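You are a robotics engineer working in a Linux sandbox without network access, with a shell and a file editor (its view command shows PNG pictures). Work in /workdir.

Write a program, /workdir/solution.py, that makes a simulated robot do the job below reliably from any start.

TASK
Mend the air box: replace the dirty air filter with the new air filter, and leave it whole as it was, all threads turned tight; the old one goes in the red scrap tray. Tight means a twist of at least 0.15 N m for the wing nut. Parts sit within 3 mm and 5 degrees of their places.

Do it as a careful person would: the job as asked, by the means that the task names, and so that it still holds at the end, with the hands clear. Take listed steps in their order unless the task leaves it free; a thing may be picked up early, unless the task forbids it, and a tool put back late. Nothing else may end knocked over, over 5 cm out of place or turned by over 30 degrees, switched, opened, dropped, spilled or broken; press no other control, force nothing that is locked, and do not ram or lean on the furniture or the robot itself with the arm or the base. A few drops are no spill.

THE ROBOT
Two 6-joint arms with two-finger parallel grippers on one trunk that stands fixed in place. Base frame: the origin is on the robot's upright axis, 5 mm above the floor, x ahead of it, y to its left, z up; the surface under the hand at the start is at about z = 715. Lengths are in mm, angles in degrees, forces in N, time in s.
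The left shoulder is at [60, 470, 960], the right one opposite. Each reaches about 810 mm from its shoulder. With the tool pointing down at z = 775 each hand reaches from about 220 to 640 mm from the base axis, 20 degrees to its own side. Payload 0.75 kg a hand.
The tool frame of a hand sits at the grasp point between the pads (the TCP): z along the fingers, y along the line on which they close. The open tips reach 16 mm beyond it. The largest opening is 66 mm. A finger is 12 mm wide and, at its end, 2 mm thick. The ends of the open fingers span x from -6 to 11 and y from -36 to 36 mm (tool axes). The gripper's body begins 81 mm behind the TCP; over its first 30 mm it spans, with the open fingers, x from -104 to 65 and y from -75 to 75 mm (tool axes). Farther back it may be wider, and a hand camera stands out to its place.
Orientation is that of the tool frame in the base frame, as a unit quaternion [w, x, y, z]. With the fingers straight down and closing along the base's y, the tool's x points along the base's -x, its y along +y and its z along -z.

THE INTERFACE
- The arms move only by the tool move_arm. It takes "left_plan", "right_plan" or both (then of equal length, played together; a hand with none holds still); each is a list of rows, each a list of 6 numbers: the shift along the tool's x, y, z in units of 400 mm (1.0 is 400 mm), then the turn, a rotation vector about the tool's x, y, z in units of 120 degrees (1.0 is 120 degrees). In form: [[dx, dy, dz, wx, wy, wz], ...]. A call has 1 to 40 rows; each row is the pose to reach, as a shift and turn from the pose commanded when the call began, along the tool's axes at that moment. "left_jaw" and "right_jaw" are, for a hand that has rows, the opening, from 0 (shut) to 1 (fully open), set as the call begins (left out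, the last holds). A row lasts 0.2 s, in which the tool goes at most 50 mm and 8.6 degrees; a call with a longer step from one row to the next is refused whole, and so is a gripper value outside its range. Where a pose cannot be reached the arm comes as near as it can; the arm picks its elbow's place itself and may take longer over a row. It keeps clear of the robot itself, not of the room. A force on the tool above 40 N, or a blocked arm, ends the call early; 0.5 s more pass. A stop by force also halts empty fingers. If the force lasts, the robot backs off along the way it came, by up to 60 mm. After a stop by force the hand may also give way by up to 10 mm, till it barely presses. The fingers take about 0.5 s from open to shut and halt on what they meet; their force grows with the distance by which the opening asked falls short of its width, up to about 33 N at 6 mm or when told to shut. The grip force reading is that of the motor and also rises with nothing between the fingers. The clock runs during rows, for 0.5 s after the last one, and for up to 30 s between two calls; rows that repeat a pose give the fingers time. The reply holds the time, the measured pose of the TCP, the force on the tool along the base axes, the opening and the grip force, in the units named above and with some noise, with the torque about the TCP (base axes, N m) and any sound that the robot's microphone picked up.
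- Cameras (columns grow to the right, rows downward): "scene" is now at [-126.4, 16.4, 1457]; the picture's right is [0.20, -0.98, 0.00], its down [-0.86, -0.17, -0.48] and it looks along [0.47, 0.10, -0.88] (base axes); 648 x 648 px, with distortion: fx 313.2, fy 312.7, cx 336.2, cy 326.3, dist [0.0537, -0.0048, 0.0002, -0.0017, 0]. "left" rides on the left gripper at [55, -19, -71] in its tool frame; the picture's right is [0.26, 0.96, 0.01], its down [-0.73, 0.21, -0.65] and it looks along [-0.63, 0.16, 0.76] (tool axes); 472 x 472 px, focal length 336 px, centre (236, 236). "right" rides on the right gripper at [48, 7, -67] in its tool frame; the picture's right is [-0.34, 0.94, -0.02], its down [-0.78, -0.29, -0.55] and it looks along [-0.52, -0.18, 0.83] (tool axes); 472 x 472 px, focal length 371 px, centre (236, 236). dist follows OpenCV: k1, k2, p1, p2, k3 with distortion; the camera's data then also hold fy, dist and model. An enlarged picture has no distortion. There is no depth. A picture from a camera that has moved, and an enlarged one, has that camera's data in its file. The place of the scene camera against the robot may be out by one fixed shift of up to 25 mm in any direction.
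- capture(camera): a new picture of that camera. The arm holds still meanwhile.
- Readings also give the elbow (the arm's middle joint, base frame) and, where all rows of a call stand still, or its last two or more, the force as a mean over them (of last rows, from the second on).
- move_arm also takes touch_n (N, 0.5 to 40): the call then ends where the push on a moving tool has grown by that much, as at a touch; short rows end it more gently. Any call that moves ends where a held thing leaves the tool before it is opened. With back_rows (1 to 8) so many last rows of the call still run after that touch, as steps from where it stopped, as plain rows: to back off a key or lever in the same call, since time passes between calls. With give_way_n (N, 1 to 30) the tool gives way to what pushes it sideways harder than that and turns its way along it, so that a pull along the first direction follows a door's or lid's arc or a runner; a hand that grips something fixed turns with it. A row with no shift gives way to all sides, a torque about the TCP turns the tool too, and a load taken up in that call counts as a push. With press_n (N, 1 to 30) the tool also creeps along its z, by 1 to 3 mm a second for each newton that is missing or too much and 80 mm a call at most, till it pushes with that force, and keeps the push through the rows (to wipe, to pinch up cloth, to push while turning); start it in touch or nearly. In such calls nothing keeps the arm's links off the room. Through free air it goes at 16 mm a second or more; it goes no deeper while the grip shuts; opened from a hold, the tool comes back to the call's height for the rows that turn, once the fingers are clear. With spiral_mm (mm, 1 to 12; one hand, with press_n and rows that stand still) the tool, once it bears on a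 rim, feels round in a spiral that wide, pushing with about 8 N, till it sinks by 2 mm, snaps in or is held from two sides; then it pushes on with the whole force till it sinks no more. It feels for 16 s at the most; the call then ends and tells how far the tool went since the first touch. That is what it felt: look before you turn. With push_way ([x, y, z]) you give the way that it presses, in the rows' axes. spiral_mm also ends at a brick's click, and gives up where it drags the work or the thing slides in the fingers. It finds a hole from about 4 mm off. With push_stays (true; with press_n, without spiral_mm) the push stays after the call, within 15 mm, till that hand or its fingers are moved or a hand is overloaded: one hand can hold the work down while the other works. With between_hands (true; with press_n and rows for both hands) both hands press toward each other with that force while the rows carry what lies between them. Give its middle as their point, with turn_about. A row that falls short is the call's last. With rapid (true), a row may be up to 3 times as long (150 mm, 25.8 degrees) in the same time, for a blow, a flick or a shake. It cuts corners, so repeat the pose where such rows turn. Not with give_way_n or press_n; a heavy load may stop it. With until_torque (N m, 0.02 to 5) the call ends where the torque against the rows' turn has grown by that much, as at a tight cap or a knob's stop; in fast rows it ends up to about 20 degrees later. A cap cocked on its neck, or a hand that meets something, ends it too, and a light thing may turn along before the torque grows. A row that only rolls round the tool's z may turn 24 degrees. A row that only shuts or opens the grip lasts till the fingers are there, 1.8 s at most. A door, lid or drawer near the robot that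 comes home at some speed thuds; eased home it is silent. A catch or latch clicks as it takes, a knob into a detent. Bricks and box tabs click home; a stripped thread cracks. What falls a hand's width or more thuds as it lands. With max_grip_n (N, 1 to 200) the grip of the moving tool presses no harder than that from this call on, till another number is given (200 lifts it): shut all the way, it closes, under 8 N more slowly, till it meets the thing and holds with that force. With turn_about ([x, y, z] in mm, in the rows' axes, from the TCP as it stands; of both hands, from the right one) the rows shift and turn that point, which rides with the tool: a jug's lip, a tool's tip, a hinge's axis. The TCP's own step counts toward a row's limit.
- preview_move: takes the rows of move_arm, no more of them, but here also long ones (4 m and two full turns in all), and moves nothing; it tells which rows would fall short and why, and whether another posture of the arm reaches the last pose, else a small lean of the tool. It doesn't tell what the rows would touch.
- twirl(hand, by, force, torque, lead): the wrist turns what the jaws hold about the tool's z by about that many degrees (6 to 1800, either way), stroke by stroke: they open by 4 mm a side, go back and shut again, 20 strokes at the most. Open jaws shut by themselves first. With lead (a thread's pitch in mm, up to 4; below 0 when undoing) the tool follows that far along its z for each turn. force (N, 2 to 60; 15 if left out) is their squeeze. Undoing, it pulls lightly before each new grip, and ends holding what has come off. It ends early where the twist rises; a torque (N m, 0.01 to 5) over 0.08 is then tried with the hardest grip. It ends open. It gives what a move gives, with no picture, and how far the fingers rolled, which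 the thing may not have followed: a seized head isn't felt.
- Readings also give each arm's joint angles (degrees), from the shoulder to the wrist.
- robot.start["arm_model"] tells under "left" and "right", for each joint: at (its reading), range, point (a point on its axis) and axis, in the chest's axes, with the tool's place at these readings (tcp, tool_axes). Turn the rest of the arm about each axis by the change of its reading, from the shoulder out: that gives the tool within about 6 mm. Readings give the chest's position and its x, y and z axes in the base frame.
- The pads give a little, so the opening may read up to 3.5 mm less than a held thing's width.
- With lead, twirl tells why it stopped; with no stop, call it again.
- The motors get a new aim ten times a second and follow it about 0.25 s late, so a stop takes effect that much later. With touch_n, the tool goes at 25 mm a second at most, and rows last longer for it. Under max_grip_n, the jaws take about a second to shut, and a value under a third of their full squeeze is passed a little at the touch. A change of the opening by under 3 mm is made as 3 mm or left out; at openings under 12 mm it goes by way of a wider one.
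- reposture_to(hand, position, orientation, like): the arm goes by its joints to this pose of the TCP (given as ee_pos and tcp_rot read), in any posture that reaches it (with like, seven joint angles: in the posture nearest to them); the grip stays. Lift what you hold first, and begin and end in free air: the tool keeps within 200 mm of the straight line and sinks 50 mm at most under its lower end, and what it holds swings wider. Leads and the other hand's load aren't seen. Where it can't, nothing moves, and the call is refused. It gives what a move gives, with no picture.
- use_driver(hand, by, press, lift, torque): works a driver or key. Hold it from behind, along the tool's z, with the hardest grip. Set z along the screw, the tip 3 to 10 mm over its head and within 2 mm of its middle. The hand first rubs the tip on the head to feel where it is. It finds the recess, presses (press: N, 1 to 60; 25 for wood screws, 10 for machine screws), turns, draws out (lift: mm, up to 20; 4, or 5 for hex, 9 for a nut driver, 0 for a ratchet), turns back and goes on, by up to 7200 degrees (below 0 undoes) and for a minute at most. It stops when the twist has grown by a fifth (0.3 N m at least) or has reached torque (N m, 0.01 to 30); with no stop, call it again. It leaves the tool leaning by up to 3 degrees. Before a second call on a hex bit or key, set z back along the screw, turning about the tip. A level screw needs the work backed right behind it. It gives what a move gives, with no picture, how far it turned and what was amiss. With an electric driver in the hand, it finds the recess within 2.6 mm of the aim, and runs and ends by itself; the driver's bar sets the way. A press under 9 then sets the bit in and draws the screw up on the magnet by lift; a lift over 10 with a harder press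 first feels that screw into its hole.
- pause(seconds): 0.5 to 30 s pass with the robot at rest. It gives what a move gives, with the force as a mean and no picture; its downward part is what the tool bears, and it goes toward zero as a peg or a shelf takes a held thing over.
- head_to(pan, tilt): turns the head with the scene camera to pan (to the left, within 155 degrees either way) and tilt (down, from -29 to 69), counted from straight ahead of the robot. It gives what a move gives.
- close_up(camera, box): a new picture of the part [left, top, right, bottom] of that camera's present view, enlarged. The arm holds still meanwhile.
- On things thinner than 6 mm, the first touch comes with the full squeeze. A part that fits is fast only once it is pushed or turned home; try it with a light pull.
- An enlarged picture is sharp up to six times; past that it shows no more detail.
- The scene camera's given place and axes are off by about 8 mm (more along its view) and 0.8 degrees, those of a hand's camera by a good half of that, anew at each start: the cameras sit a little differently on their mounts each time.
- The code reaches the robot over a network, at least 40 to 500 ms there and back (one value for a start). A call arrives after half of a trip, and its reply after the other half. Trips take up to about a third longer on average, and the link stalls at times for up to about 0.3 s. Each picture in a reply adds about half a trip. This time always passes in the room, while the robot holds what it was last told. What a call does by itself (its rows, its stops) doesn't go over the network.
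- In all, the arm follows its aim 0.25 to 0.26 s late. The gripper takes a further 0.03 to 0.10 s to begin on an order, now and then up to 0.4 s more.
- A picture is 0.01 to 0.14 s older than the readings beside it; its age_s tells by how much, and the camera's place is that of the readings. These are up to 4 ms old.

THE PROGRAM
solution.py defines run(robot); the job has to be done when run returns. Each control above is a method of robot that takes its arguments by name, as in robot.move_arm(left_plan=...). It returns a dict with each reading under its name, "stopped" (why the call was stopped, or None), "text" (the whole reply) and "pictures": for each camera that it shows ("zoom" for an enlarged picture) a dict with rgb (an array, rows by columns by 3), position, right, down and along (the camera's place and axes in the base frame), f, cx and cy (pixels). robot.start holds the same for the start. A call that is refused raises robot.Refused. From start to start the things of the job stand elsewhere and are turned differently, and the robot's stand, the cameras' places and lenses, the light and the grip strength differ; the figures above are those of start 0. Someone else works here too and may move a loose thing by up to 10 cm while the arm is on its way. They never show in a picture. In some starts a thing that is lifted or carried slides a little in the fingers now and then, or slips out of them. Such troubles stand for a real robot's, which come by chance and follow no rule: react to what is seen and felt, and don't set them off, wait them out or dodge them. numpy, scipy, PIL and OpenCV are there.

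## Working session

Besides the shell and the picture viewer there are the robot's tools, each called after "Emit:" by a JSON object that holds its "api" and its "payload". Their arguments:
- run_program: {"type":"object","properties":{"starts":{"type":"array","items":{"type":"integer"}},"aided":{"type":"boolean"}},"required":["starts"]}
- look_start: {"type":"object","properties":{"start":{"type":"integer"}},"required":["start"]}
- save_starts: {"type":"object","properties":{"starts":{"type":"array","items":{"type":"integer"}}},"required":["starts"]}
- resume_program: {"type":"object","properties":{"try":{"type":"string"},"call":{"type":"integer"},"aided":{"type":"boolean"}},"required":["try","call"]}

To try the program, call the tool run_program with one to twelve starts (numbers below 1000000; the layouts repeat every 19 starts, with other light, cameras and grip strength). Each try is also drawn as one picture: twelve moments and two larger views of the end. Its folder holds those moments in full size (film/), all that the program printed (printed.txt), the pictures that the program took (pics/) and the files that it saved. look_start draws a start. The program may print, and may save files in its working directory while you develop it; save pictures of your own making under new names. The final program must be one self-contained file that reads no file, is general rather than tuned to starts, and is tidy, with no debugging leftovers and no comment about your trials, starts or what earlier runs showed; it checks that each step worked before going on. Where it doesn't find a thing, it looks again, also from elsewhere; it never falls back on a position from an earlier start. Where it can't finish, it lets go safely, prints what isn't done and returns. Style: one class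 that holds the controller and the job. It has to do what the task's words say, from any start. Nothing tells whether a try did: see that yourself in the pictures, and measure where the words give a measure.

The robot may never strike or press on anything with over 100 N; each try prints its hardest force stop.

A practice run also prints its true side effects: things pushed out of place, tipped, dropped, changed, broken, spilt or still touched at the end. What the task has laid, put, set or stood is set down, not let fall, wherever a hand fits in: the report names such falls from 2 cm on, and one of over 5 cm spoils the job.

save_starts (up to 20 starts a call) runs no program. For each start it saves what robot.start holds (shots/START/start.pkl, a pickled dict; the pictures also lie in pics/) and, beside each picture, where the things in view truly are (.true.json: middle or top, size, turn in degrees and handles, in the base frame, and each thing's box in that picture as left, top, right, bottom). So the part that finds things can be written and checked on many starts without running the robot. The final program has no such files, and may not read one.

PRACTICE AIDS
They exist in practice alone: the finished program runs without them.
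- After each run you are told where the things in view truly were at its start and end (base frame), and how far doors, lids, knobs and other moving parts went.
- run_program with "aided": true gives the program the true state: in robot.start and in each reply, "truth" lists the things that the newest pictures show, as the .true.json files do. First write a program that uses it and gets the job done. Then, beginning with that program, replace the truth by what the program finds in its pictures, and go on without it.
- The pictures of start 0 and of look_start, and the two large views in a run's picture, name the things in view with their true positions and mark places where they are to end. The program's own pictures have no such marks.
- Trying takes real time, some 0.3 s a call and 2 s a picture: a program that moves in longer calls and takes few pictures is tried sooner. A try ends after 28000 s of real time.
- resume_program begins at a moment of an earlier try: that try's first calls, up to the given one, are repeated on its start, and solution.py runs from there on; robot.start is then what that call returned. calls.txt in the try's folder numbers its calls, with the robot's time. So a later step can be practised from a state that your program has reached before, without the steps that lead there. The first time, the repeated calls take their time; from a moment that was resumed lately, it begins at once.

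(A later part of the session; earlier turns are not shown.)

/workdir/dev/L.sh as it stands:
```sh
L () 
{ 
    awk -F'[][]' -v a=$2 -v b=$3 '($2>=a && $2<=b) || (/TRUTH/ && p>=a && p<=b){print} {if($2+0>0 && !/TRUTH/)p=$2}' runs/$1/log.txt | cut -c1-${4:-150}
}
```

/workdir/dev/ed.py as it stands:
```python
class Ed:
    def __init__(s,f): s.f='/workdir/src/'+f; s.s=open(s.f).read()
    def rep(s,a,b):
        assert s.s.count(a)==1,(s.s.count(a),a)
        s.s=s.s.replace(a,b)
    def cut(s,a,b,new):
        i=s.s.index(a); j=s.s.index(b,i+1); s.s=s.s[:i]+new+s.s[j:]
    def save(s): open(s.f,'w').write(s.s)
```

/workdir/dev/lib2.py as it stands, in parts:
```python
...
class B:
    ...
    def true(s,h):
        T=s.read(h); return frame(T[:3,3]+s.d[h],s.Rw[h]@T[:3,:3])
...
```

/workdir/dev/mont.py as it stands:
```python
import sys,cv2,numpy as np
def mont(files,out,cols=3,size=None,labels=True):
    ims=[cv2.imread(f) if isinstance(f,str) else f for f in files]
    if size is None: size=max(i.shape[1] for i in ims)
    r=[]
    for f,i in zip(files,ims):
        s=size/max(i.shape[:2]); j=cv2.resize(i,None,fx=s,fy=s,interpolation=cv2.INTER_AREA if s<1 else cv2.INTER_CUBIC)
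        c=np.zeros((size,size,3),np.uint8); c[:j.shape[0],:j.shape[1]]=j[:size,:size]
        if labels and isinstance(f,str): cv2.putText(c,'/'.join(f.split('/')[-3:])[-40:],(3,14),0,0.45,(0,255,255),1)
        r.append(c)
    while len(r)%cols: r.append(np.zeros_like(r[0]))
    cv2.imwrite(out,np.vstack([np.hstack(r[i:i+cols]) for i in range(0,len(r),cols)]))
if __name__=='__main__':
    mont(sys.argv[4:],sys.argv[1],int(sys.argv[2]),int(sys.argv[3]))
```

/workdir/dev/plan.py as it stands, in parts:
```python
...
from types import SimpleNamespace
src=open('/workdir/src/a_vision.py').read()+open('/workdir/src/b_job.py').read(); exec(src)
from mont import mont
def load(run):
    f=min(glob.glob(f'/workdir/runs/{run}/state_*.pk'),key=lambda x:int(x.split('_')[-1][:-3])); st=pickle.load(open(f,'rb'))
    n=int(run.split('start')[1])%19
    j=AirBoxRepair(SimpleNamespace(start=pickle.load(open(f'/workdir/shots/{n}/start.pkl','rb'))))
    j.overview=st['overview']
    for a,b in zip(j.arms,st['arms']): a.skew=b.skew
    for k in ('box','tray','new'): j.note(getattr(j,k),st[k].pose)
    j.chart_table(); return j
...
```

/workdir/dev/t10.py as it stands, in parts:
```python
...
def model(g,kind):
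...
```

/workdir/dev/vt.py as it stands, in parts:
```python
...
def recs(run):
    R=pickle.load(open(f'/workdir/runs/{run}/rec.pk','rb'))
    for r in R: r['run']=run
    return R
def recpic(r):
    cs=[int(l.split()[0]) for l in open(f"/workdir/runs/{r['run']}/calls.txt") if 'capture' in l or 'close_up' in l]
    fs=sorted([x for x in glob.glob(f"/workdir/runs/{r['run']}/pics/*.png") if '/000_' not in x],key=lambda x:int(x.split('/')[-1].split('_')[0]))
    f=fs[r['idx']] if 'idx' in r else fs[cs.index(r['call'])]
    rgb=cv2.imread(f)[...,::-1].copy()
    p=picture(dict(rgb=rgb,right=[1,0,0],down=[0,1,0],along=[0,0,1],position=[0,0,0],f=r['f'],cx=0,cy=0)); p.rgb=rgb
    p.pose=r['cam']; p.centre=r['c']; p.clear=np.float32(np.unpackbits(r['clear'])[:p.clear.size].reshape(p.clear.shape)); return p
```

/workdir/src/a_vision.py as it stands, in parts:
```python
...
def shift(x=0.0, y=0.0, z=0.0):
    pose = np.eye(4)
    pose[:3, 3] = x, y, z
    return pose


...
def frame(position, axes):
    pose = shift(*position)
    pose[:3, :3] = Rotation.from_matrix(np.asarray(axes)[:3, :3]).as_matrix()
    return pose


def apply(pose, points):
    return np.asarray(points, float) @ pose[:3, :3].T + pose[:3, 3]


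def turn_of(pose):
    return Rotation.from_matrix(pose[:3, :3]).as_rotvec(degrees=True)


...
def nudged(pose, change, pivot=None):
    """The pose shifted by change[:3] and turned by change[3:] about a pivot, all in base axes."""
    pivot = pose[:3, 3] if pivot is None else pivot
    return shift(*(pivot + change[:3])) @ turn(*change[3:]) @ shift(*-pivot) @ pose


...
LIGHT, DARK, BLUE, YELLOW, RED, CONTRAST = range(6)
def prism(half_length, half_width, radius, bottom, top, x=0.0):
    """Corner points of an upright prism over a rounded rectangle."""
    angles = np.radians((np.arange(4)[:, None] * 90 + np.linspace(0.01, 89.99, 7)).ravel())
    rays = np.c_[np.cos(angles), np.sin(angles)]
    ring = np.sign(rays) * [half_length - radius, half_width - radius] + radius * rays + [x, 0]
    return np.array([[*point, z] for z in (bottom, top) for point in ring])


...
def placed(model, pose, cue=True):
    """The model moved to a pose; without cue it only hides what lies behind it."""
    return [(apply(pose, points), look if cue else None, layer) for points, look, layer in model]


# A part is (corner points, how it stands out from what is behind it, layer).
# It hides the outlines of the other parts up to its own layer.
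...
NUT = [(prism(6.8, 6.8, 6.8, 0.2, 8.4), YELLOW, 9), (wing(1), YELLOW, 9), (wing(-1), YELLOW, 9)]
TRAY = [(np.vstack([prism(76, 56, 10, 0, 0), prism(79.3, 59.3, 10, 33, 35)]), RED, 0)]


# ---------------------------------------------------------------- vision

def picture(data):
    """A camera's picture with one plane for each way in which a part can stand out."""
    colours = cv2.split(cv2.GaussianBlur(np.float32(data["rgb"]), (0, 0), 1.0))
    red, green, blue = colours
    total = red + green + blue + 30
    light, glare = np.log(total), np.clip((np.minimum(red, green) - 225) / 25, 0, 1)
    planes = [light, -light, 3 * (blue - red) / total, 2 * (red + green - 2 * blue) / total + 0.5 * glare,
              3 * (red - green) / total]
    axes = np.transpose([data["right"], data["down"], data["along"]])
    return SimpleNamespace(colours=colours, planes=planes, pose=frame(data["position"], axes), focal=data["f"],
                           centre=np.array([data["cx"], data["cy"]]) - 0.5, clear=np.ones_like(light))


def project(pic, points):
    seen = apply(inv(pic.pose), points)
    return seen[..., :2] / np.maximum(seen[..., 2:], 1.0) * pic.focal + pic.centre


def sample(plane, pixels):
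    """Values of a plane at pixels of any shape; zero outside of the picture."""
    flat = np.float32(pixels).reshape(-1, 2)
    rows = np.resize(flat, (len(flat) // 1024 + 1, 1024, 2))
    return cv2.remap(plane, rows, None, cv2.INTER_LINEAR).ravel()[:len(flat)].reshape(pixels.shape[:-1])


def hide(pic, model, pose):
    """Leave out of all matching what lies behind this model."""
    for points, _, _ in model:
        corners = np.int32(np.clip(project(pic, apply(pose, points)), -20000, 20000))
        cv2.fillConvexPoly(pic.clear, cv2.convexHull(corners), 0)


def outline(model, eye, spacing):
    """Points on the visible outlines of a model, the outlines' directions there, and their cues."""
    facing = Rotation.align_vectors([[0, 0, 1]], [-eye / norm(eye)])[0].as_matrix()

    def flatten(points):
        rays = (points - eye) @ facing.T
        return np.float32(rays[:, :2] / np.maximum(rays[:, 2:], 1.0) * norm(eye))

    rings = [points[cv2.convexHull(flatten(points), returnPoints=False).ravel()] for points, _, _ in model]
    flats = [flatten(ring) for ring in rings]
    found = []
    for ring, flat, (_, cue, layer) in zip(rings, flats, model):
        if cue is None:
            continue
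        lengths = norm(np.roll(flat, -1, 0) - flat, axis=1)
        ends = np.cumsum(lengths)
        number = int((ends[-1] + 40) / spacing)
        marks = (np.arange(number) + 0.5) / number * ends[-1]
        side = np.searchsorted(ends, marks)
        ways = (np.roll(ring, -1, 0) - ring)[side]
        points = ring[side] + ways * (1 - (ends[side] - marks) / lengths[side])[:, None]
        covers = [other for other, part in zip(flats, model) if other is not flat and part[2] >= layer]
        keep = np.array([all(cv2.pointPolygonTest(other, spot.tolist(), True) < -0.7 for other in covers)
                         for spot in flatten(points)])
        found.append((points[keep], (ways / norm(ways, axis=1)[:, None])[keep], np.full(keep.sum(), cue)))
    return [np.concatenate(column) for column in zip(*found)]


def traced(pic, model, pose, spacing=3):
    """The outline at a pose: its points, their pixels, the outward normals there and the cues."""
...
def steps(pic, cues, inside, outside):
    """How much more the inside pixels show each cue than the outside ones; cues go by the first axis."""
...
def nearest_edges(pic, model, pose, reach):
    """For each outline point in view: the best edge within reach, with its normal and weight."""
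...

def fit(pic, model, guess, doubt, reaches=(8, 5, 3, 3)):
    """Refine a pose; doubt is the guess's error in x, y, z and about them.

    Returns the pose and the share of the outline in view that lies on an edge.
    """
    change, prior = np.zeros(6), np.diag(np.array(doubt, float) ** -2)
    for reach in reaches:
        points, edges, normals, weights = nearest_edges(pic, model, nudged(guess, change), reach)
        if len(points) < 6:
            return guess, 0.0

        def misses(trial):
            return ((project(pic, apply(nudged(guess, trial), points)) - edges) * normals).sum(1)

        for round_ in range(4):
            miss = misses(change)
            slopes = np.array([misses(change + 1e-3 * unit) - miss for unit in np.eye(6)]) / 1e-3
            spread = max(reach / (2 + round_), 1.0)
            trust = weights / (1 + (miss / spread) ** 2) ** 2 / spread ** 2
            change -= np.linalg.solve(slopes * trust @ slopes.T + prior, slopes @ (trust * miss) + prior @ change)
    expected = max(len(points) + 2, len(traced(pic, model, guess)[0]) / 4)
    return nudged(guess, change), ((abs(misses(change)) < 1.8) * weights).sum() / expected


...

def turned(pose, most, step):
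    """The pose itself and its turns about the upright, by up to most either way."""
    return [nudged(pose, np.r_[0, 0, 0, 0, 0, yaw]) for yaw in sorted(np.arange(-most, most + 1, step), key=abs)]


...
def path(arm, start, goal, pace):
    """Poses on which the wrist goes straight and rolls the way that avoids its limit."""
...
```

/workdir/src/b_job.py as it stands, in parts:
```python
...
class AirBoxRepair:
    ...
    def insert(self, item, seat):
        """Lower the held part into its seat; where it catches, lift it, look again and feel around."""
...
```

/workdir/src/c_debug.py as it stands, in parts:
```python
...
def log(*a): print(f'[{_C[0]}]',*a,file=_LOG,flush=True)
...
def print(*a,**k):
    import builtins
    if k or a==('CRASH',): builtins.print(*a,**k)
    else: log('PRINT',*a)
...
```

```bash
cd /workdir; cut -c1-420 runs/019_start7/log.txt | grep -v NOSTOP
```

```text
[2]   TEXT stopped in row 2 (right hand): the force on the tool changed by as much as was asked; the commanded pose now lies on the row's line, as far along as the tool got ["stopped in row 2 (right hand): the force on the tool changed by as much as was asked; the commanded pose now lies on the row's line, as far along as the tool got"]
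[10]   TEXT None ['the right tool went since the first touch: [-3.0, 0.4, -0.3]']
[10] OFF (0, 0) dt 18 [-3.8  2.5 -8.5] [-6.4, -20.8, 14.9]
[11] [('black air box', [400.0, -75.0, 761.0], -176.0, 0), ('new air filter', [399.0, -73.0, 758.0], 4.0, 1)]
[12]   TEXT stopped in row 2 (right hand): the force on the tool changed by as much as was asked; the commanded pose now lies on the row's line, as far along as the tool got ["stopped in row 2 (right hand): the force on the tool changed by as much as was asked; the commanded pose now lies on the row's line, as far along as the tool got"]
[20]   TEXT None ['the right tool went since the first touch: [-4.9, -3.1, -3.8]']
[20] OFF (3, 0) dt 18 [-0.4 -1.9 -4.5] [12.3, 15.4, 9.9]
[21] [('black air box', [400.0, -75.0, 761.0], -176.0, 0), ('new air filter', [404.0, -76.0, 763.0], 4.0, 7)]
[22]   TEXT stopped in row 2 (right hand): the force on the tool changed by as much as was asked; the commanded pose now lies on the row's line, as far along as the tool got ["stopped in row 2 (right hand): the force on the tool changed by as much as was asked; the commanded pose now lies on the row's line, as far along as the tool got"]
[28]   TEXT stopped in row 5 (right hand): it sank and bears again, or is held from two sides; the commanded pose is now the measured one ['the right tool went since the first touch: [-3.5, -2.6, -5.6]', 'stopped in row 5 (right hand): it sank and bears again, or is held from two sides; the commanded pose is now the measured one']
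[28] OFF (-3, 0) dt 19 [-1.  -1.  -9.8] [4.2, 6.0, 1.5]
[29] [('black air box', [400.0, -75.0, 761.0], -176.0, 0), ('new air filter', [401.0, -76.0, 758.0], 4.0, 0)]
[30]   TEXT stopped in row 2 (right hand): the force on the tool changed by as much as was asked; the commanded pose now lies on the row's line, as far along as the tool got ["stopped in row 2 (right hand): the force on the tool changed by as much as was asked; the commanded pose now lies on the row's line, as far along as the tool got"]
[35]   TEXT stopped in row 5 (right hand): it sank and bears again, or is held from two sides; the commanded pose is now the measured one ['the right tool went since the first touch: [-4.4, -2.9, -6.0]', 'stopped in row 5 (right hand): it sank and bears again, or is held from two sides; the commanded pose is now the measured one']
[35] OFF (0, 3) dt 16 [-3.5  1.2 -8.7] [1.6, 1.0, 1.5]
[36] [('black air box', [400.0, -75.0, 761.0], -176.0, 0), ('new air filter', [400.0, -73.0, 760.0], 4.0, 2)]
[37]   TEXT stopped in row 2 (right hand): the force on the tool changed by as much as was asked; the commanded pose now lies on the row's line, as far along as the tool got ["stopped in row 2 (right hand): the force on the tool changed by as much as was asked; the commanded pose now lies on the row's line, as far along as the tool got"]
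[42]   TEXT None ['the right tool went since the first touch: [-5.6, 0.5, -5.9]']
[42] OFF (0, -3) dt 18 [-5.1 -1.8 -9.1] [5.9, 5.4, 8.7]
[43] [('black air box', [400.0, -75.0, 761.0], -176.0, 0), ('new air filter', [398.0, -76.0, 760.0], 3.0, 3)]
[44]   TEXT stopped in row 3 (right hand): the force on the tool changed by as much as was asked; the commanded pose now lies on the row's line, as far along as the tool got ["stopped in row 3 (right hand): the force on the tool changed by as much as was asked; the commanded pose now lies on the row's line, as far along as the tool got"]
[45] END real 302 cpu 2
```

```bash
cd /workdir/runs; python3 ../dev/mont.py /tmp/m.png 4 400 $(ls 018_start7/*hold_new* | sed -n '3p') $(ls 018_start4/*hold_new* | sed -n '2p') $(ls 018_start3/*hold_new* | sed -n '3p') $(ls 018_start9/*hold_new* | sed -n '3p') $(ls 018_start7/*hold_cov* | sed -n '3p') $(ls 018_start4/*hold_cov* | sed -n '3p') $(ls 018_start3/*hold_cov* | sed -n '3p') $(ls 018_start2/*hold_cov* | sed -n '4p')
```

```text
(no output)
```

View /tmp/m.png

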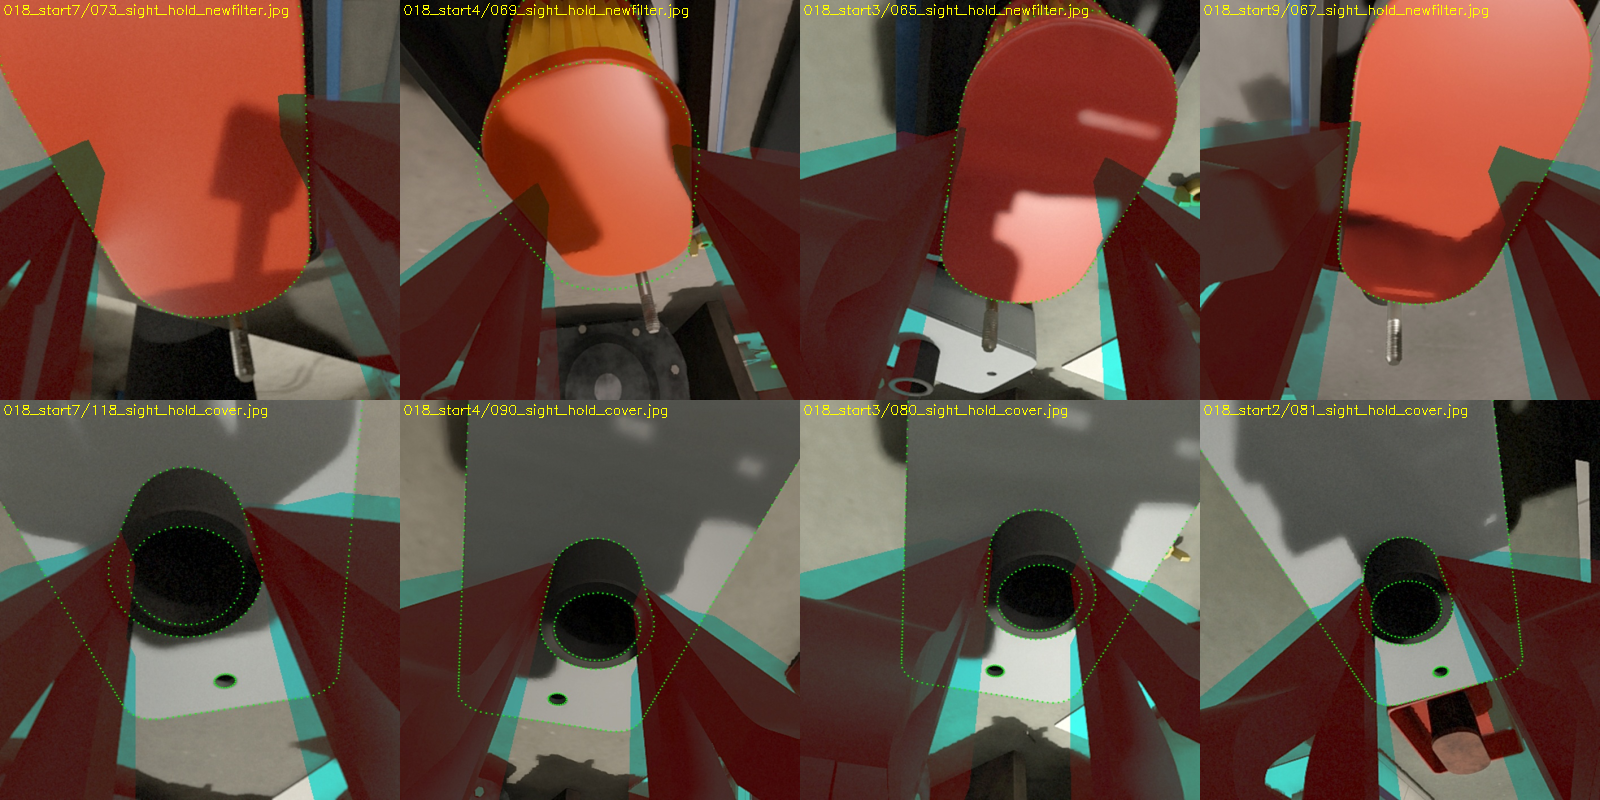

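```bash
cd /workdir; . dev/L.sh; ls runs/018_start5/film | head -20 | tr '\n' ' '; L 018_start5 488 512 330 | grep -v PRINT | cut -c1-330 | head -24; L 018_start5 168 177 120 | head; python3 - <<'E'
import pickle
s=pickle.load(open('/workdir/shots/5/start.pkl','rb'))
print(s['arm_model']['left']['range'], s['arm_model']['left']['axis'])
E
```

```text
00_0s.png 01_51s.png 02_88s.png 03_140s.png 04_221s.png 05_341s.png 06_470s.png 07_651s.png 08_804s.png 09_989s.png 10_1157s.png 11_1428s.png [491] insert cover right t 690.7
[492]   TEXT stopped in row 12 (right hand): the held thing left the tool; the commanded pose is now the measured one ['stopped in row 12 (right hand): the held thing left the tool; the commanded pose is now the measured one']
[492] !! transfer InterruptedError('the cover slipped out of the fingers') 
      TRUTH [('black air box', [389.0, -87.0, 760.0], -148.0, 0), ('new air filter', [390.0, -87.0, 757.0], 31.0, 0), ('grey air box cover', [510.0, -181.0, 748.0], -140.0, 0), ('wing nut', [347.0, -409.0, 723.0], 58.0, 0), ('wing nut', [292.0, -217.0, 723.0], 0.0, 0), ('dirty air filter', [560.0, 278.0, 747.0], -82.0, 0)]
[495] find cover right t 697.8
[499]   #79 spot_by_scene_cover q 0.99 at [ 508.3 -184.3  711.5   39.     0.2] chg [-2.6 -1.2  0.   0.1  0.2  3.5]
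[499] transfer cover box right t 702.2
[499]   route cover right lean 0 [391.5 -89.2 751.5  31.8   0. ] box
[502]   #80 sight_airbox q 0.81 at [393.  -89.9 709.6  31.9   0.9] chg [ 1.6 -0.7 -1.9 -0.2 -0.9  0. ]
[504]   #81 sight_airbox q 0.74 at [390.1 -88.6 711.5  31.8   0.8] chg [-0.1  0.7  2.3  0.3  0.8 -0.1]
[504] close_in cover right t 711.1
[507]   #82 sight_cover q 0.96 at [ 511.3 -183.3  713.4   39.2    0.9] chg [ 3.   1.   1.9 -1.  -0.4  0.2]
[510]   #83 sight_cover q 0.95 at [ 510.2 -181.3  713.8   39.2    0.2] chg [-0.5 -0.1  0.3  0.1  0.2  0. ]
[169]   #31 sight_hold_firstwingnut q 0.95 at [ -0.8  -0.4  21.3  89.  179.1] chg [-1.3 -0.4  1.  -0.3 -1.1 -1. ]
[169]   sight_hold True [-0.5 -0.5  2.8] tilt [-0.3 -0.9]
[177]   TEXT stopped in row 6 (right hand): the force on the tool passed its limit at 42 N (the readings are from after 
[177] !! transfer InterruptedError('the arm was stopped: stopped in row 6 (right hand): the force on the tool passed its
      TRUTH [('black air box', [389.0, -87.0, 760.0], -148.0, 0), ('new air filter', [367.0, -282.0, 743.0], 12.0, 0), (
[177] PRINT Starting over: the arm was stopped: stopped in row 6 (right hand): the force on the tool passed its limit at
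[177] transfer first wing nut table right t 242.4
[177]   route first wing nut right lean 1 [ 340.  -410.   713.1 -120.     0. ] table
[177] set_down first wing nut table right t 242.4
[[-175.0, 175.0], [-104.0, 70.0], [0.0, 0.0], [2.0, 178.0], [-175.0, 175.0], [-105.0, 126.0], [-175.0, 175.0]] [[0.0, 0.0, -1.0], [0.8011, 0.5985, 0.0], [0.0, 0.0, 0.0], [0.8011, 0.5985, 0.0], [-0.5979, 0.8003, -0.0452], [0.8011, 0.5985, -0.002], [0.0108, -0.0111, 0.9999]]
```

View /workdir/runs/018_start5/film.png

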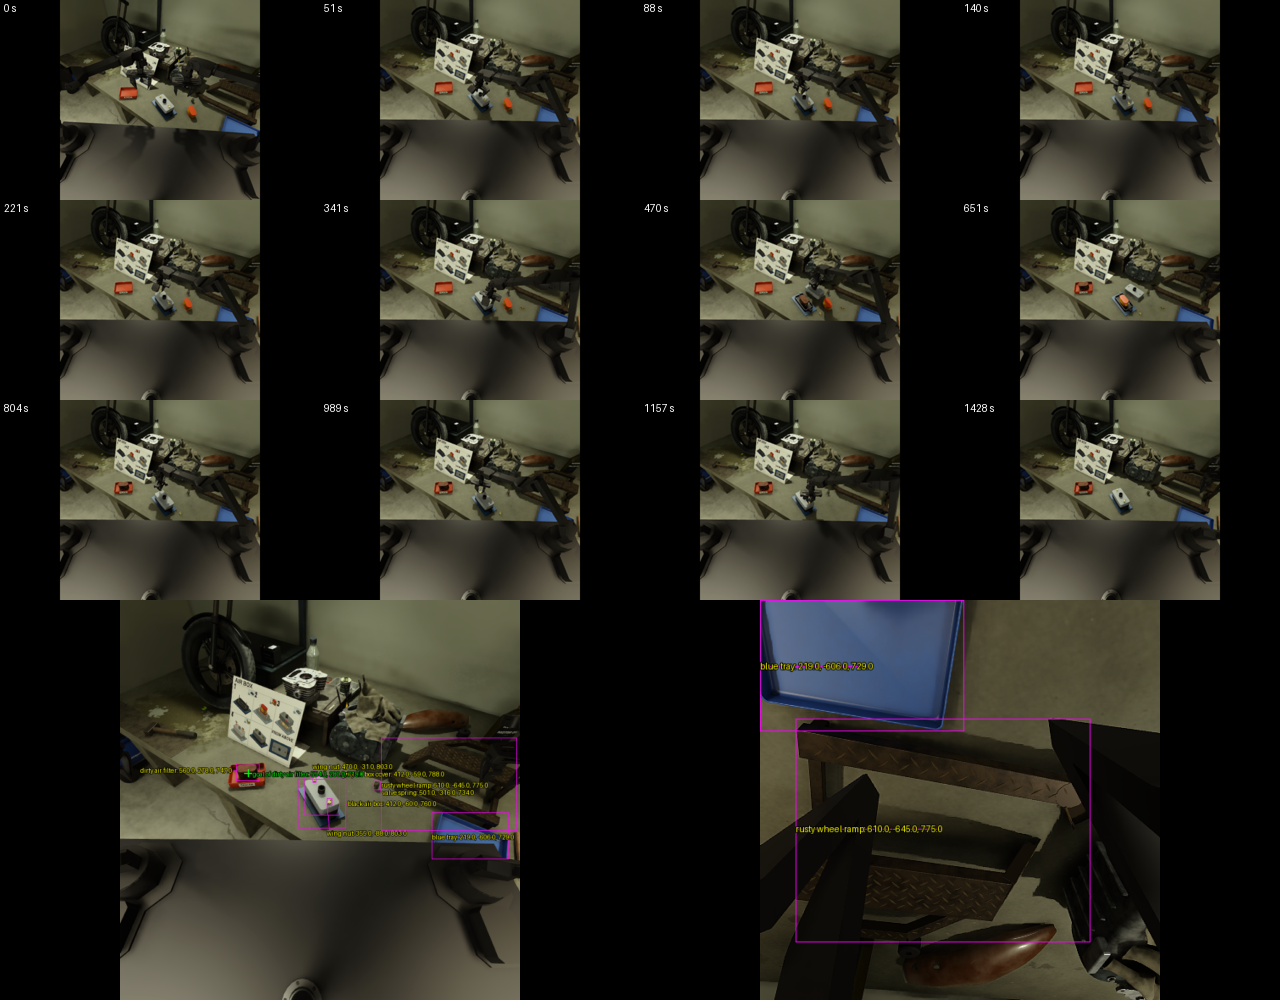

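```bash
cd /workdir; cp -r src src_018; cat > solution.py <<'E'
def run(robot):
    robot.pause(seconds=2)
    r=robot.close_up(camera='left',box=[200,100,300,200]); print(r['pictures']['zoom']['rgb'].shape, r['pictures']['zoom']['f'],r['pictures']['zoom']['cx'])
    r=robot.close_up(camera='scene',box=[200,100,320,220]); print(r['pictures']['zoom']['rgb'].shape, r['pictures']['zoom']['f'])
E
cat dev/vt.py; ls runs/018_start8/pics | head -5; ls runs/018_start8/pics | wc -l
```

```text
import sys,pickle,json,glob,time; sys.path[:0]=['/workdir/dev','/workdir/src']
from a_vision import *
from mont import mont
np.set_printoptions(precision=2,suppress=True,linewidth=200)
def draw(pic,model,T,k=1,gamma=0.6,im=None,col=(0,255,0)):
    if im is None: im=cv2.resize((255*(pic.rgb[...,::-1]/255.)**gamma).astype(np.uint8),None,fx=k,fy=k,interpolation=cv2.INTER_CUBIC)
    P,uv,n,c=traced(pic,model,T)
    for u in (uv+.5)*k-.5:
        if abs(u).max()<5000: cv2.circle(im,tuple(np.round(u*16).astype(int)),14,col,-1,cv2.LINE_AA,4)
    return im
def load(f):
    d=pickle.load(open(f,'rb')); p=picture(d['pic']); p.rgb=d['pic']['rgb']; p.st=d['state']; return p
def truth(st,name):
    return [shift(*t['centre'][:2],t['foot_top_z'][0])@turn(z=t['yaw']) for t in (st['truth'] if isinstance(st,dict) else st) if t['name']==name]
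def v6(T): return np.r_[T[:3,3],turn_of(T)]
def crop(im,u,h):
    return cv2.getRectSubPix(im,(2*h,2*h),(float(round(u[0])),float(round(u[1]))))
def fmask(p,h='left'):
    w=p.st[h+'_opening']/2
    for sg in (1,-1):
        P=[[x,sg*(w+y),z] for z,xs,ys in ((17,(-1,11),(-.5,3)),(-40,(-20,24),(-.5,30))) for x in xs for y in ys]+[[-30,sg*(w+y),-62] for y in (-.5,60)]
        cv2.fillConvexPoly(p.clear,cv2.convexHull(project(p,apply(p.st['tool'],P)).astype(np.int32)),0)
def shot(s):
    st=pickle.load(open(f'/workdir/shots/{s}/start.pkl','rb')); d=dict(st['pictures']['scene']); j=json.load(open(f'/workdir/shots/{s}/pics/000_scene.json'))
    K=np.array([[d['f'],0,d['cx']],[0,j.get('fy',d['f']),d['cy']],[0,0,1]]); K2=K.copy(); K2[1,1]=d['f']
    d['rgb']=cv2.undistort(d['rgb'],K,np.array(j.get('dist',[0.]*5)),None,K2); p=picture(d); p.rgb=d['rgb']; p.st=st
    t=json.load(open(f'/workdir/shots/{s}/pics/000_scene.true.json')); p.tr=t if isinstance(t,list) else t.get('things',t)
    return p
def recs(run):
    R=pickle.load(open(f'/workdir/runs/{run}/rec.pk','rb'))
    for r in R: r['run']=run
    return R
def recpic(r):
    cs=[int(l.split()[0]) for l in open(f"/workdir/runs/{r['run']}/calls.txt") if 'capture' in l or 'close_up' in l]
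    fs=sorted([x for x in glob.glob(f"/workdir/runs/{r['run']}/pics/*.png") if '/000_' not in x],key=lambda x:int(x.split('/')[-1].split('_')[0]))
    f=fs[r['idx']] if 'idx' in r else fs[cs.index(r['call'])]
    rgb=cv2.imread(f)[...,::-1].copy()
    p=picture(dict(rgb=rgb,right=[1,0,0],down=[0,1,0],along=[0,0,1],position=[0,0,0],f=r['f'],cx=0,cy=0)); p.rgb=rgb
    p.pose=r['cam']; p.centre=r['c']; p.clear=np.float32(np.unpackbits(r['clear'])[:p.clear.size].reshape(p.clear.shape)); return p
000_left.json
000_left.png
000_right.json
000_right.png
000_scene.json
246
```

Emit:
{"api": "run_program", "payload": {"starts": [5], "aided": true}}

```text
start 5: the program ran to its end; ended at 3 s after 3 calls; force stops 0; side effects: none; picture: runs/020_start5/film.png
truly, at the start (base frame, mm): black air box middle [418.0, -56.0, 760.0], turned -145.0 degrees; new air filter middle [367.0, -282.0, 743.0], turned 12.0 degrees; grey air box cover middle [418.0, -56.0, 788.0], turned -145.0 degrees; wing nut middle [470.0, -19.0, 803.0], turned -145.0 degrees; wing nut middle [365.0, -94.0, 803.0], turned -145.0 degrees; scrap top [554.0, 280.0, 719.0], turned -83.0 degrees; valve spring middle [501.0, -316.0, 734.0], turned -160.0 degrees; small rag middle [677.0, -308.0, 892.0], its own corners [[642.0, -249.0, 885.0], [620.0, -323.0, 871.0], [711.0, -366.0, 904.0], [739.0, -290.0, 896.0]], 79% lying open; red scrap tray middle [554.0, 280.0, 732.0], turned -83.0 degrees
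truly, at the end (base frame, mm): black air box middle [418.0, -56.0, 760.0], turned -145.0 degrees; new air filter middle [367.0, -282.0, 743.0], turned 12.0 degrees; grey air box cover middle [418.0, -56.0, 788.0], turned -145.0 degrees; wing nut middle [470.0, -19.0, 803.0], turned -145.0 degrees; wing nut middle [365.0, -94.0, 803.0], turned -145.0 degrees; scrap top [554.0, 280.0, 719.0], turned -83.0 degrees; valve spring middle [501.0, -316.0, 734.0], turned -160.0 degrees; small rag middle [677.0, -308.0, 892.0], its own corners [[642.0, -249.0, 885.0], [620.0, -323.0, 871.0], [711.0, -366.0, 904.0], [739.0, -290.0, 896.0]], 79% lying open; red scrap tray middle [554.0, 280.0, 732.0], turned -83.0 degrees
(472, 472, 3) 1617.0 169.9
(648, 648, 3) 1853.9
```

```bash
cd /workdir; ls runs/018_start5 | grep -v -E "jpg|state_"; grep -rl "polishing" runs/*/*.txt runs/*/*.json shots/*/pics/*.json start0 2>/dev/null | head; python3 - <<'E'
import json,glob,collections
names=collections.Counter()
for f in glob.glob('/workdir/shots/*/pics/*.true.json'):
    t=json.load(open(f)); t=t if isinstance(t,list) else t.get('things',t)
    for x in t: names[x['name']]+=1
print(dict(names))
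E
tail -12 runs/018_start5/log.txt | cut -c1-200; tail -4 runs/018_start5/calls.txt; python3 dev/mont.py /tmp/m.png 2 648 runs/018_start5/film/11_*.png runs/018_start5/film/00_*.png
```

```text
calls.txt
film
film.png
log.txt
pics
printed.txt
rec.pk
solution.py
{'black air box': 117, 'new air filter': 117, 'grey air box cover': 117, 'wing nut': 225, 'scrap': 117, 'valve spring': 87, 'red scrap tray': 111, 'air box leaflet': 96, 'T-handle scraper': 75, 'cream-handled pick': 57, 'small rag': 63, 'narrow oily rag': 42, 'cylinder head': 39, 'low wooden stool': 12, 'petrol bottle': 3, 'yellow cloth': 18, 'blue tray': 3}
[950]   play W o 12.2 T 0.45 F [-4.9, -9.6, 0.0] [ 332.3 -124.4  810.7]
[951]   play W o 12.3 T 0.48 F [-6.3, -9.1, -0.5] [ 332.3 -124.2  810.8]
[952]   play W o 12.5 T 0.51 F [-6.4, -9.9, 0.4] [ 332.2 -124.3  810.8]
[953]   TEXT None ["right hand out of reach, approached as far as the arm can: row 1 (row 1: the arm can't take that pose from this posture; short by 0.0 mm and 3.0 degrees)"]
[955] persist right t 1377.7
[955] slide_box right t 1377.7
[957]   #140 sight_airbox q 0.89 at [388.  -91.6 712.2  28.7   0.3] chg [-2.2 -1.1  1.1 -0.3 -0.1 -1.7]
[957] close_in air box right t 1381.5
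[960]   #141 sight_airbox q 0.91 at [390.  -91.6 712.5  28.8   0.6] chg [ 2.3 -1.1  0.3 -0.1 -0.6  0.1]
[964]   #142 sight_airbox q 0.86 at [388.1 -91.6 712.5  28.6   0.2] chg [-0.1 -0.3 -0.2 -0.2 -0.2 -0.2]
[984]   #143 sight_airbox q 0.91 at [410.8 -58.2 712.   26.    0.9] chg [-6.   2.3 -0.5  0.4  0.8 -2.7]
[986] END real 3292 cpu 42
983 1423.2 s move_arm
984 1423.2 s capture
985 1425.8 s move_arm
986 1427.7 s reposture_to
```

View /tmp/m.png

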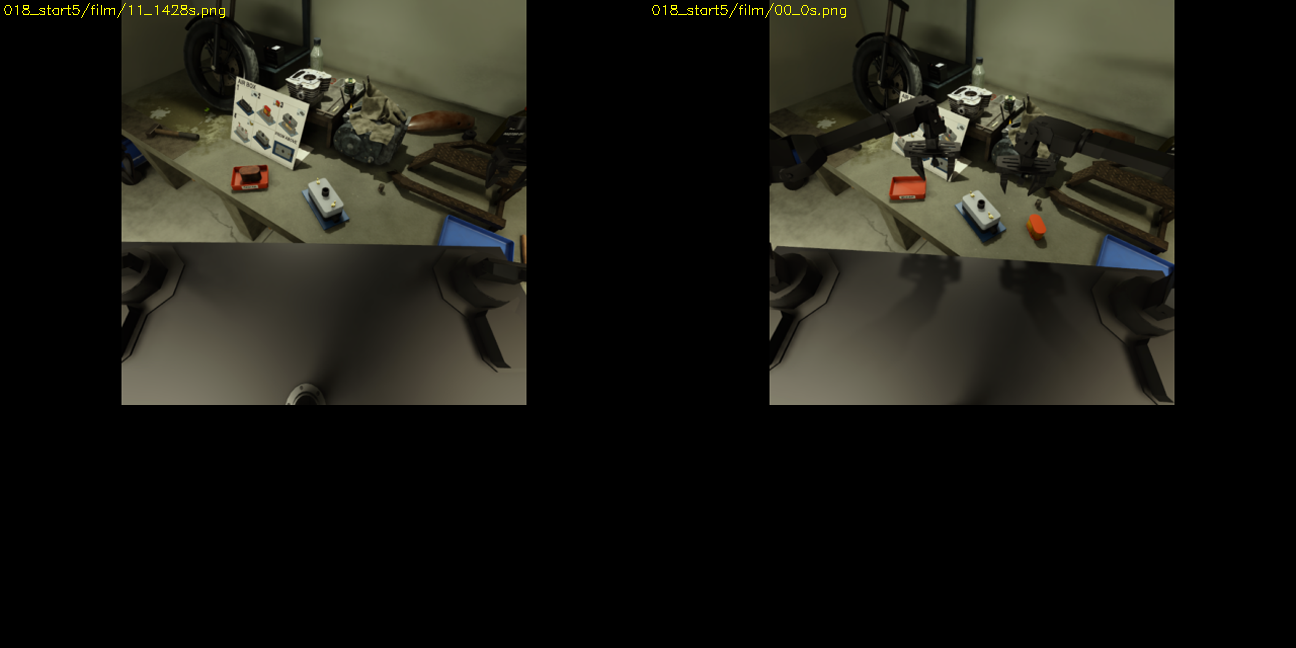

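```bash
cd /workdir; cat > solution.py <<'E'
def run(robot):
    for h,y in (('left',500),('right',-500)):
        robot.reposture_to(hand=h,position=[250,y,1050],orientation=[0,0,1,0])
    for k in range(4): robot.pause(seconds=30)
    r=robot.reposture_to(hand='right',position=[380,-380,880],orientation=[0,0.985,0.174,0])
    r=robot.capture(camera='right'); print([t for t in r['truth'] if 'cloth' in t['name']])
    robot.reposture_to(hand='right',position=[250,-500,1050],orientation=[0,0,1,0])
E
```

```text
(no output)
```

Emit:
{"api": "run_program", "payload": {"starts": [5], "aided": true}}

```text
start 5: the program ran to its end; ended at 133 s after 9 calls; force stops 0; side effects: none; picture: runs/021_start5/film.png
truly, at the start (base frame, mm): black air box middle [418.0, -56.0, 760.0], turned -145.0 degrees; new air filter middle [367.0, -282.0, 743.0], turned 12.0 degrees; grey air box cover middle [418.0, -56.0, 788.0], turned -145.0 degrees; wing nut middle [470.0, -19.0, 803.0], turned -145.0 degrees; wing nut middle [365.0, -94.0, 803.0], turned -145.0 degrees; scrap top [554.0, 280.0, 719.0], turned -83.0 degrees; valve spring middle [501.0, -316.0, 734.0], turned -160.0 degrees; small rag middle [677.0, -308.0, 892.0], its own corners [[642.0, -249.0, 885.0], [620.0, -323.0, 871.0], [711.0, -366.0, 904.0], [739.0, -290.0, 896.0]], 79% lying open; red scrap tray middle [554.0, 280.0, 732.0], turned -83.0 degrees
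truly, at the end (base frame, mm): black air box middle [418.0, -56.0, 760.0], turned -145.0 degrees; new air filter middle [367.0, -282.0, 743.0], turned 12.0 degrees; grey air box cover middle [418.0, -56.0, 788.0], turned -145.0 degrees; wing nut middle [470.0, -19.0, 803.0], turned -145.0 degrees; wing nut middle [365.0, -94.0, 803.0], turned -145.0 degrees; scrap top [554.0, 280.0, 719.0], turned -83.0 degrees; blue tray middle [219.0, -606.0, 729.0], turned -121.0 degrees; rusty wheel ramp middle [610.0, -645.0, 775.0], turned -123.0 degrees; valve spring middle [501.0, -316.0, 734.0], turned -160.0 degrees
[{'name': 'yellow cloth', 'centre': [76.0, -423.0, 732.0], 'corners': [[186.0, -459.0, 724.0], [80.0, -333.0, 740.0], [-8.0, -407.0, 720.0], [67.0, -542.0, 729.0]], 'top_z': 773.0, 'own_corners': [[60.0, -341.0, 715.0], [44.0, -438.0, 715.0], [108.0, -541.0, 715.0], [186.0, -459.0, 724.0]], 'lies_open': 0.24}]
```

```bash
cd /workdir; for d in runs/017_start*; do echo $d $(tail -1 $d/log.txt) $(tail -1 $d/calls.txt); done; ls runs/021_start5/pics; python3 -c "
import cv2,glob,numpy as np
im=cv2.imread(sorted(glob.glob('/workdir/runs/021_start5/pics/*right.png'))[-1]); cv2.imwrite('/tmp/m.png',cv2.resize((255*(im/255.)**.5).astype(np.uint8),None,fx=1.4,fy=1.4))"
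```

```text
runs/017_start0 [805] END real 1170 cpu 31 805 1229.1 s reposture_to
runs/017_start1 [881] END real 1298 cpu 31 881 1346.9 s reposture_to
runs/017_start2 [403] END real 608 cpu 20 403 683.0 s move_arm
runs/017_start3 [148] END real 215 cpu 10 148 241.5 s move_arm
runs/017_start4 [564] END real 834 cpu 30 564 930.6 s close_up
runs/017_start5 [481] END real 1517 cpu 22 481 690.3 s move_arm
runs/017_start6 [387] END real 575 cpu 19 387 644.4 s move_arm
runs/017_start7 [482] END real 1548 cpu 23 482 707.5 s move_arm
000_left.json
000_left.png
000_right.json
000_right.png
000_scene.json
000_scene.png
012_right.json
012_right.png
```

View /tmp/m.png

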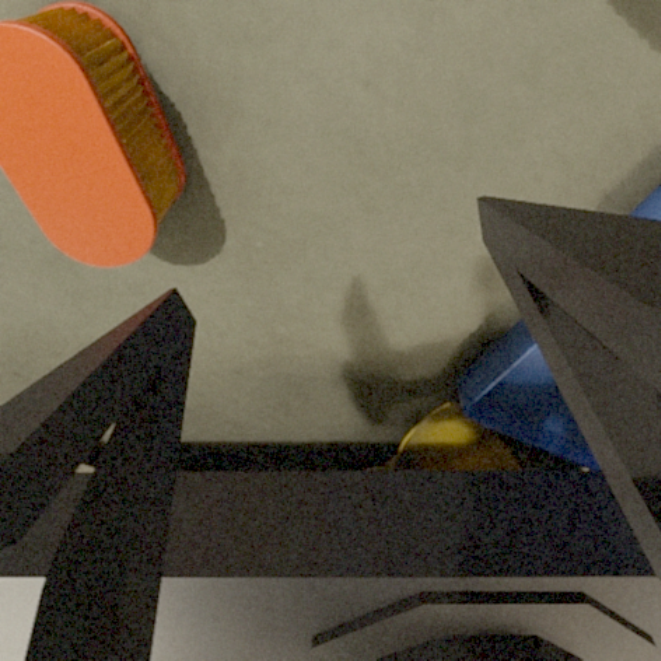

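```bash
cd /workdir/dev; python3 - <<'E'
from ed import Ed
e=Ed('a_vision.py')
e.cut('def picture(data):','def project(','''def picture(data, camera, whole=None):
    """A picture with one plane for each way in which a part can stand out; whole is what it enlarges."""
    colours = cv2.split(cv2.GaussianBlur(np.float32(data["rgb"]), (0, 0), 1.0))
    red, green, blue = colours
    total = red + green + blue + 30
    light, glare = np.log(total), np.clip((np.minimum(red, green) - 225) / 25, 0, 1)
    planes = [light, -light, 3 * (blue - red) / total, 2 * (red + green - 2 * blue) / total + 0.5 * glare,
              3 * (red - green) / total]
    axes = np.transpose([data["right"], data["down"], data["along"]])
    pic = SimpleNamespace(camera=camera, colours=colours, planes=planes, clear=np.ones_like(light), focal=data["f"],
                          centre=np.array([data["cx"], data["cy"]]) - 0.5, pose=frame(data["position"], axes), fix=np.eye(4))
    pic.whole = whole or pic
    scale = pic.focal / pic.whole.focal
    pic.clear = cv2.warpAffine(pic.whole.clear, np.c_[scale * np.eye(2), pic.centre - scale * pic.whole.centre],
                               light.shape[::-1], borderMode=cv2.BORDER_REPLICATE)
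    return pic


def moved(pic, change):
    """The picture with its camera's pose corrected."""
    return SimpleNamespace(**{**vars(pic), "pose": change @ pic.pose, "fix": change @ pic.fix})


''')
e.cut('def hide(','def outline(','''def silhouette(pic, points):
    corners = np.int32(np.clip(project(pic, points), -20000, 20000))
    return cv2.fillConvexPoly(np.zeros(pic.clear.shape, np.uint8), cv2.convexHull(corners), 1) > 0


def hide(pic, model, pose):
    """Leave out of all matching what lies behind this model."""
    for points, _, _ in placed(model, pose):
        pic.clear[silhouette(pic, points)] = 0


''')
e.cut('def fit(pic,','def turned(','''def fit(pics, model, guess, doubt, reaches=(8, 5, 3, 3)):
    """Refine a pose in one or more pictures; doubt is the guess's error in x, y, z and about them.

    Returns the pose and the share of the outline in view that lies on an edge.
    """
    change, prior = np.zeros(6), np.diag(np.array(doubt, float) ** -2)
    for reach in reaches:
        found = [nearest_edges(pic, model, nudged(guess, change), reach) for pic in pics]
        weights = np.concatenate([each[3] for each in found])
        if len(weights) < 6:
            return guess, 0.0

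        def misses(trial):
            pose = nudged(guess, trial)
            return np.concatenate([((project(pic, apply(pose, points)) - edges) * normals).sum(1)
                                   for pic, (points, edges, normals, _) in zip(pics, found)])

        for round_ in range(4):
            miss = misses(change)
            slopes = np.array([misses(change + 1e-3 * unit) - miss for unit in np.eye(6)]) / 1e-3
            spread = max(reach / (2 + round_), 1.0)
            trust = weights / (1 + (miss / spread) ** 2) ** 2 / spread ** 2
            change -= np.linalg.solve(slopes * trust @ slopes.T + prior, slopes @ (trust * miss) + prior @ change)
    expected = max(len(weights) + 2, sum(len(traced(pic, model, guess)[0]) for pic in pics) / 4)
    return nudged(guess, change), ((abs(misses(change)) < 1.8) * weights).sum() / expected


def merits(pic, model, guess, shifts, step):
    """For each shift of a guess: how much of its outline shows its cues, and how much of it counts."""
    points, _, normals, cues = traced(pic, model, guess, 4 + 1.5 * step)
    points = apply(guess, points)
    pixels = project(pic, points[:, None] + shifts)
    gap = np.maximum(0.8 * step * pic.focal / norm(points - pic.pose[:3, 3], axis=1), 1.5)
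    inside, outside = (pixels + sign * (normals * gap[:, None])[:, None] for sign in (-1, 1))
    seen = sample(pic.clear, inside) * sample(pic.clear, outside) > 0.99
    merit = np.tanh(steps(pic, cues, inside, outside) / 0.4) * np.where(cues == CONTRAST, 0.5, 1)[:, None]
    return (merit * seen).sum(0), seen.sum(0) + 0.2 * len(points)


def search(pics, model, guesses, span, step, keep=4):
    """The most likely few poses among the guesses shifted level by up to span."""
    line = np.arange(-(span // step), span // step + 1) * step
    shifts = np.array([[x, y, 0.0] for x in line for y in line])
    ranked = []
    for guess in guesses:
        scores = np.divide(*np.sum([merits(pic, model, guess, shifts, step) for pic in pics], axis=0))
        ranked += [(scores[k], shift(*shifts[k]) @ guess) for k in np.argsort(-scores)[:12 * keep]]
    chosen = []
    for _, pose in sorted(ranked, key=lambda entry: -entry[0]):
        if all(norm((pose - other)[:3, 3]) > 2.5 * step or norm(turn_of(pose @ inv(other))) > 25 for other in chosen):
            chosen.append(pose)
            if len(chosen) == keep:
                break
    return chosen


def match(pics, model, guesses, span, step, doubt, keep=4):
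    """The best fitting pose near the guesses, and its quality."""
    scale = pics[0].focal / norm(guesses[0][:3, 3] - pics[0].pose[:3, 3])
    reaches = [reach for reach in (20, 12) if reach < 3 * step * scale] + [8, 5, 3, 3]
    starts = guesses[:1] + search(pics, model, guesses, span, step, keep)
    return max((fit(pics, model, start, doubt, reaches) for start in starts), key=lambda result: result[1])


''')
e.rep('''# A part is (corner points''','''def corners(model, pose=np.eye(4)):
    return apply(pose, np.vstack([part[0] for part in model]))


def resting(model, attitude):
    """The model turned to an attitude, with its middle over the origin and its lowest point level with it."""
    middle = apply(attitude, [0, 0, corners(model)[:, 2].max() / 2])
    return shift(*-middle[:2], -corners(model, attitude)[:, 2].min()) @ attitude


# A part is (corner points''')
e.rep('''    corners = np.int32(np.clip(project(pic, points), -20000, 20000))
    return cv2.fillConvexPoly(np.zeros(pic.clear.shape, np.uint8), cv2.convexHull(corners), 1) > 0''','''    pixels = np.int32(np.clip(project(pic, points), -20000, 20000))
    return cv2.fillConvexPoly(np.zeros(pic.clear.shape, np.uint8), cv2.convexHull(pixels), 1) > 0''')
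e.rep('''TRAY = [''','''LUMP = [(prism(7, 7, 7, 1, 11), YELLOW, 0)]  # a nut that lies any way up
TRAY = [''')
e.rep('''prism(79.3, 59.3, 10, 33, 35)]), RED, 0)]
''','''prism(79.3, 59.3, 10, 33, 35)]), RED, 0)]
DECK = [(prism(86, 600, 1, 835, 835, 86), None, 0)]  # the robot's own, in the base frame
PALM = [(prism(30, 78, 5, -115, -75), None, 0), (prism(87, 38, 10, -260, -70, -18), None, 0)]
''')
e.save()
E
python3 - <<'E'
import sys; sys.path.insert(0,'/workdir/dev')
import json,glob,numpy as np,cv2,pickle
fs=sorted(glob.glob('/workdir/runs/018_start8/pics/*zoom*.json'))[:3]
for f in fs: j=json.load(open(f)); print({k:j[k] for k in ('along','f','cx','cy')})
# glare values
R=pickle.load(open('/workdir/runs/018_start8/rec.pk','rb')); r=R[84]
fs=sorted([x for x in glob.glob("/workdir/runs/018_start8/pics/*.png") if '/000_' not in x],key=lambda x:int(x.split('/')[-1].split('_')[0]))
im=cv2.imread(fs[r['idx']])[...,::-1]
for y in range(150,222,4): print(y,im[y,247],end='; ')
E
```

```text
{'along': [0.5747, 0.0001, -0.8184], 'f': 261.8, 'cx': 302.1, 'cy': 307.6}
{'along': [0.5747, 0.0001, -0.8184], 'f': 1591.4, 'cx': 477.2, 'cy': 200.4}
{'along': [0.5747, 0.0001, -0.8184], 'f': 1592.7, 'cx': 130.1, 'cy': 457.2}
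150 [87 93 72]; 154 [86 93 72]; 158 [77 82 64]; 162 [20 20 11]; 166 [19 19 10]; 170 [30 26 12]; 174 [38 28  9]; 178 [91 84 43]; 182 [223 233 186]; 186 [225 234 189]; 190 [83 74 33]; 194 [51 37  6]; 198 [79 65 22]; 202 [202 194 121]; 206 [205 197 123]; 210 [78 56 15]; 214 [65 46 12]; 218 [65 47 14]; 
```

```bash
cd /workdir/dev; sed -i "s/cx=0,cy=0)); p.rgb=rgb/cx=0,cy=0),'x'); p.rgb=rgb/; s/p=picture(d); p.rgb/p=picture(d,'scene'); p.rgb/" vt.py; cat > g1.py <<'E'
from vt import *
import os
rows=[]
for run in ['018_start%d'%k for k in (2,3,4,5,6,7,8,9)]+['017_start0','017_start1']:
    R=[r for r in recs(run) if r['tag'] in('sight_firstwingnut','sight_secondwingnut')]
    R=sorted(R,key=lambda r:r['q'])[:5]+R[::9]
    for r in R:
        p=recpic(r); red,green,blue=p.colours; total=red+green+blue+30; base=2*(red+green-2*blue)/total; m=np.minimum(red,green)
        out=[]
        for v in range(4):
            if v:
                th=cv2.morphologyEx(p.planes[0],cv2.MORPH_TOPHAT,np.ones((21,21)))
                g=np.clip((th-.1)/.3,0,1)*np.clip((m-140)/50,0,1)
                p.planes[YELLOW]=base+(.5,.8,.8)[v-1]*np.maximum(g,np.clip((m-225)/25,0,1)*(v<3))
            T,q=match([p],NUT,turned(r['g'],90,15),8,2,[6,6,4,.3,.3,6]); out+=[q,(T-r['g'])[2,3]]
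        rows.append(out)
        if min(out[::2])<.66: print(run,r['n'],np.array(out))
rows=np.array(rows); print(len(rows),rows[:,::2].mean(0),np.percentile(rows[:,::2],10,axis=0),rows[:,1::2].std(0))
E
time python3 g1.py
```

```text
018_start5 34 [ 0.64 -2.86  0.62 -3.34  0.62 -3.34  0.62 -3.34]
018_start5 92 [0.65 2.03 0.83 1.97 0.83 1.93 0.83 1.93]
018_start5 34 [ 0.64 -2.86  0.62 -3.34  0.62 -3.34  0.62 -3.34]
018_start6 88 [ 0.32 -3.14  0.32  0.59  0.3  -0.61  0.3  -0.61]
018_start6 89 [ 0.32 -3.14  0.32  0.59  0.3  -0.61  0.3  -0.61]
018_start8 86 [ 0.51 -2.65  0.73  1.4   0.73  1.34  0.73  1.34]
018_start8 85 [ 0.5  -2.84  0.75  1.41  0.73  1.42  0.73  1.42]
018_start8 84 [ 0.56 -1.89  0.66  1.73  0.69  1.45  0.69  1.45]
018_start8 83 [ 0.59  0.77  0.81 -0.91  0.75 -0.82  0.75 -0.82]
018_start8 89 [ 0.61  2.28  0.79 -2.28  0.79 -2.17  0.79 -2.17]
018_start8 83 [ 0.59  0.77  0.81 -0.91  0.75 -0.82  0.75 -0.82]
125 [0.86 0.87 0.87 0.87] [0.7  0.74 0.74 0.74] [2.24 2.39 2.66 2.66]
real	1m5.079s
user	0m56.917s
sys	0m1.337s
```

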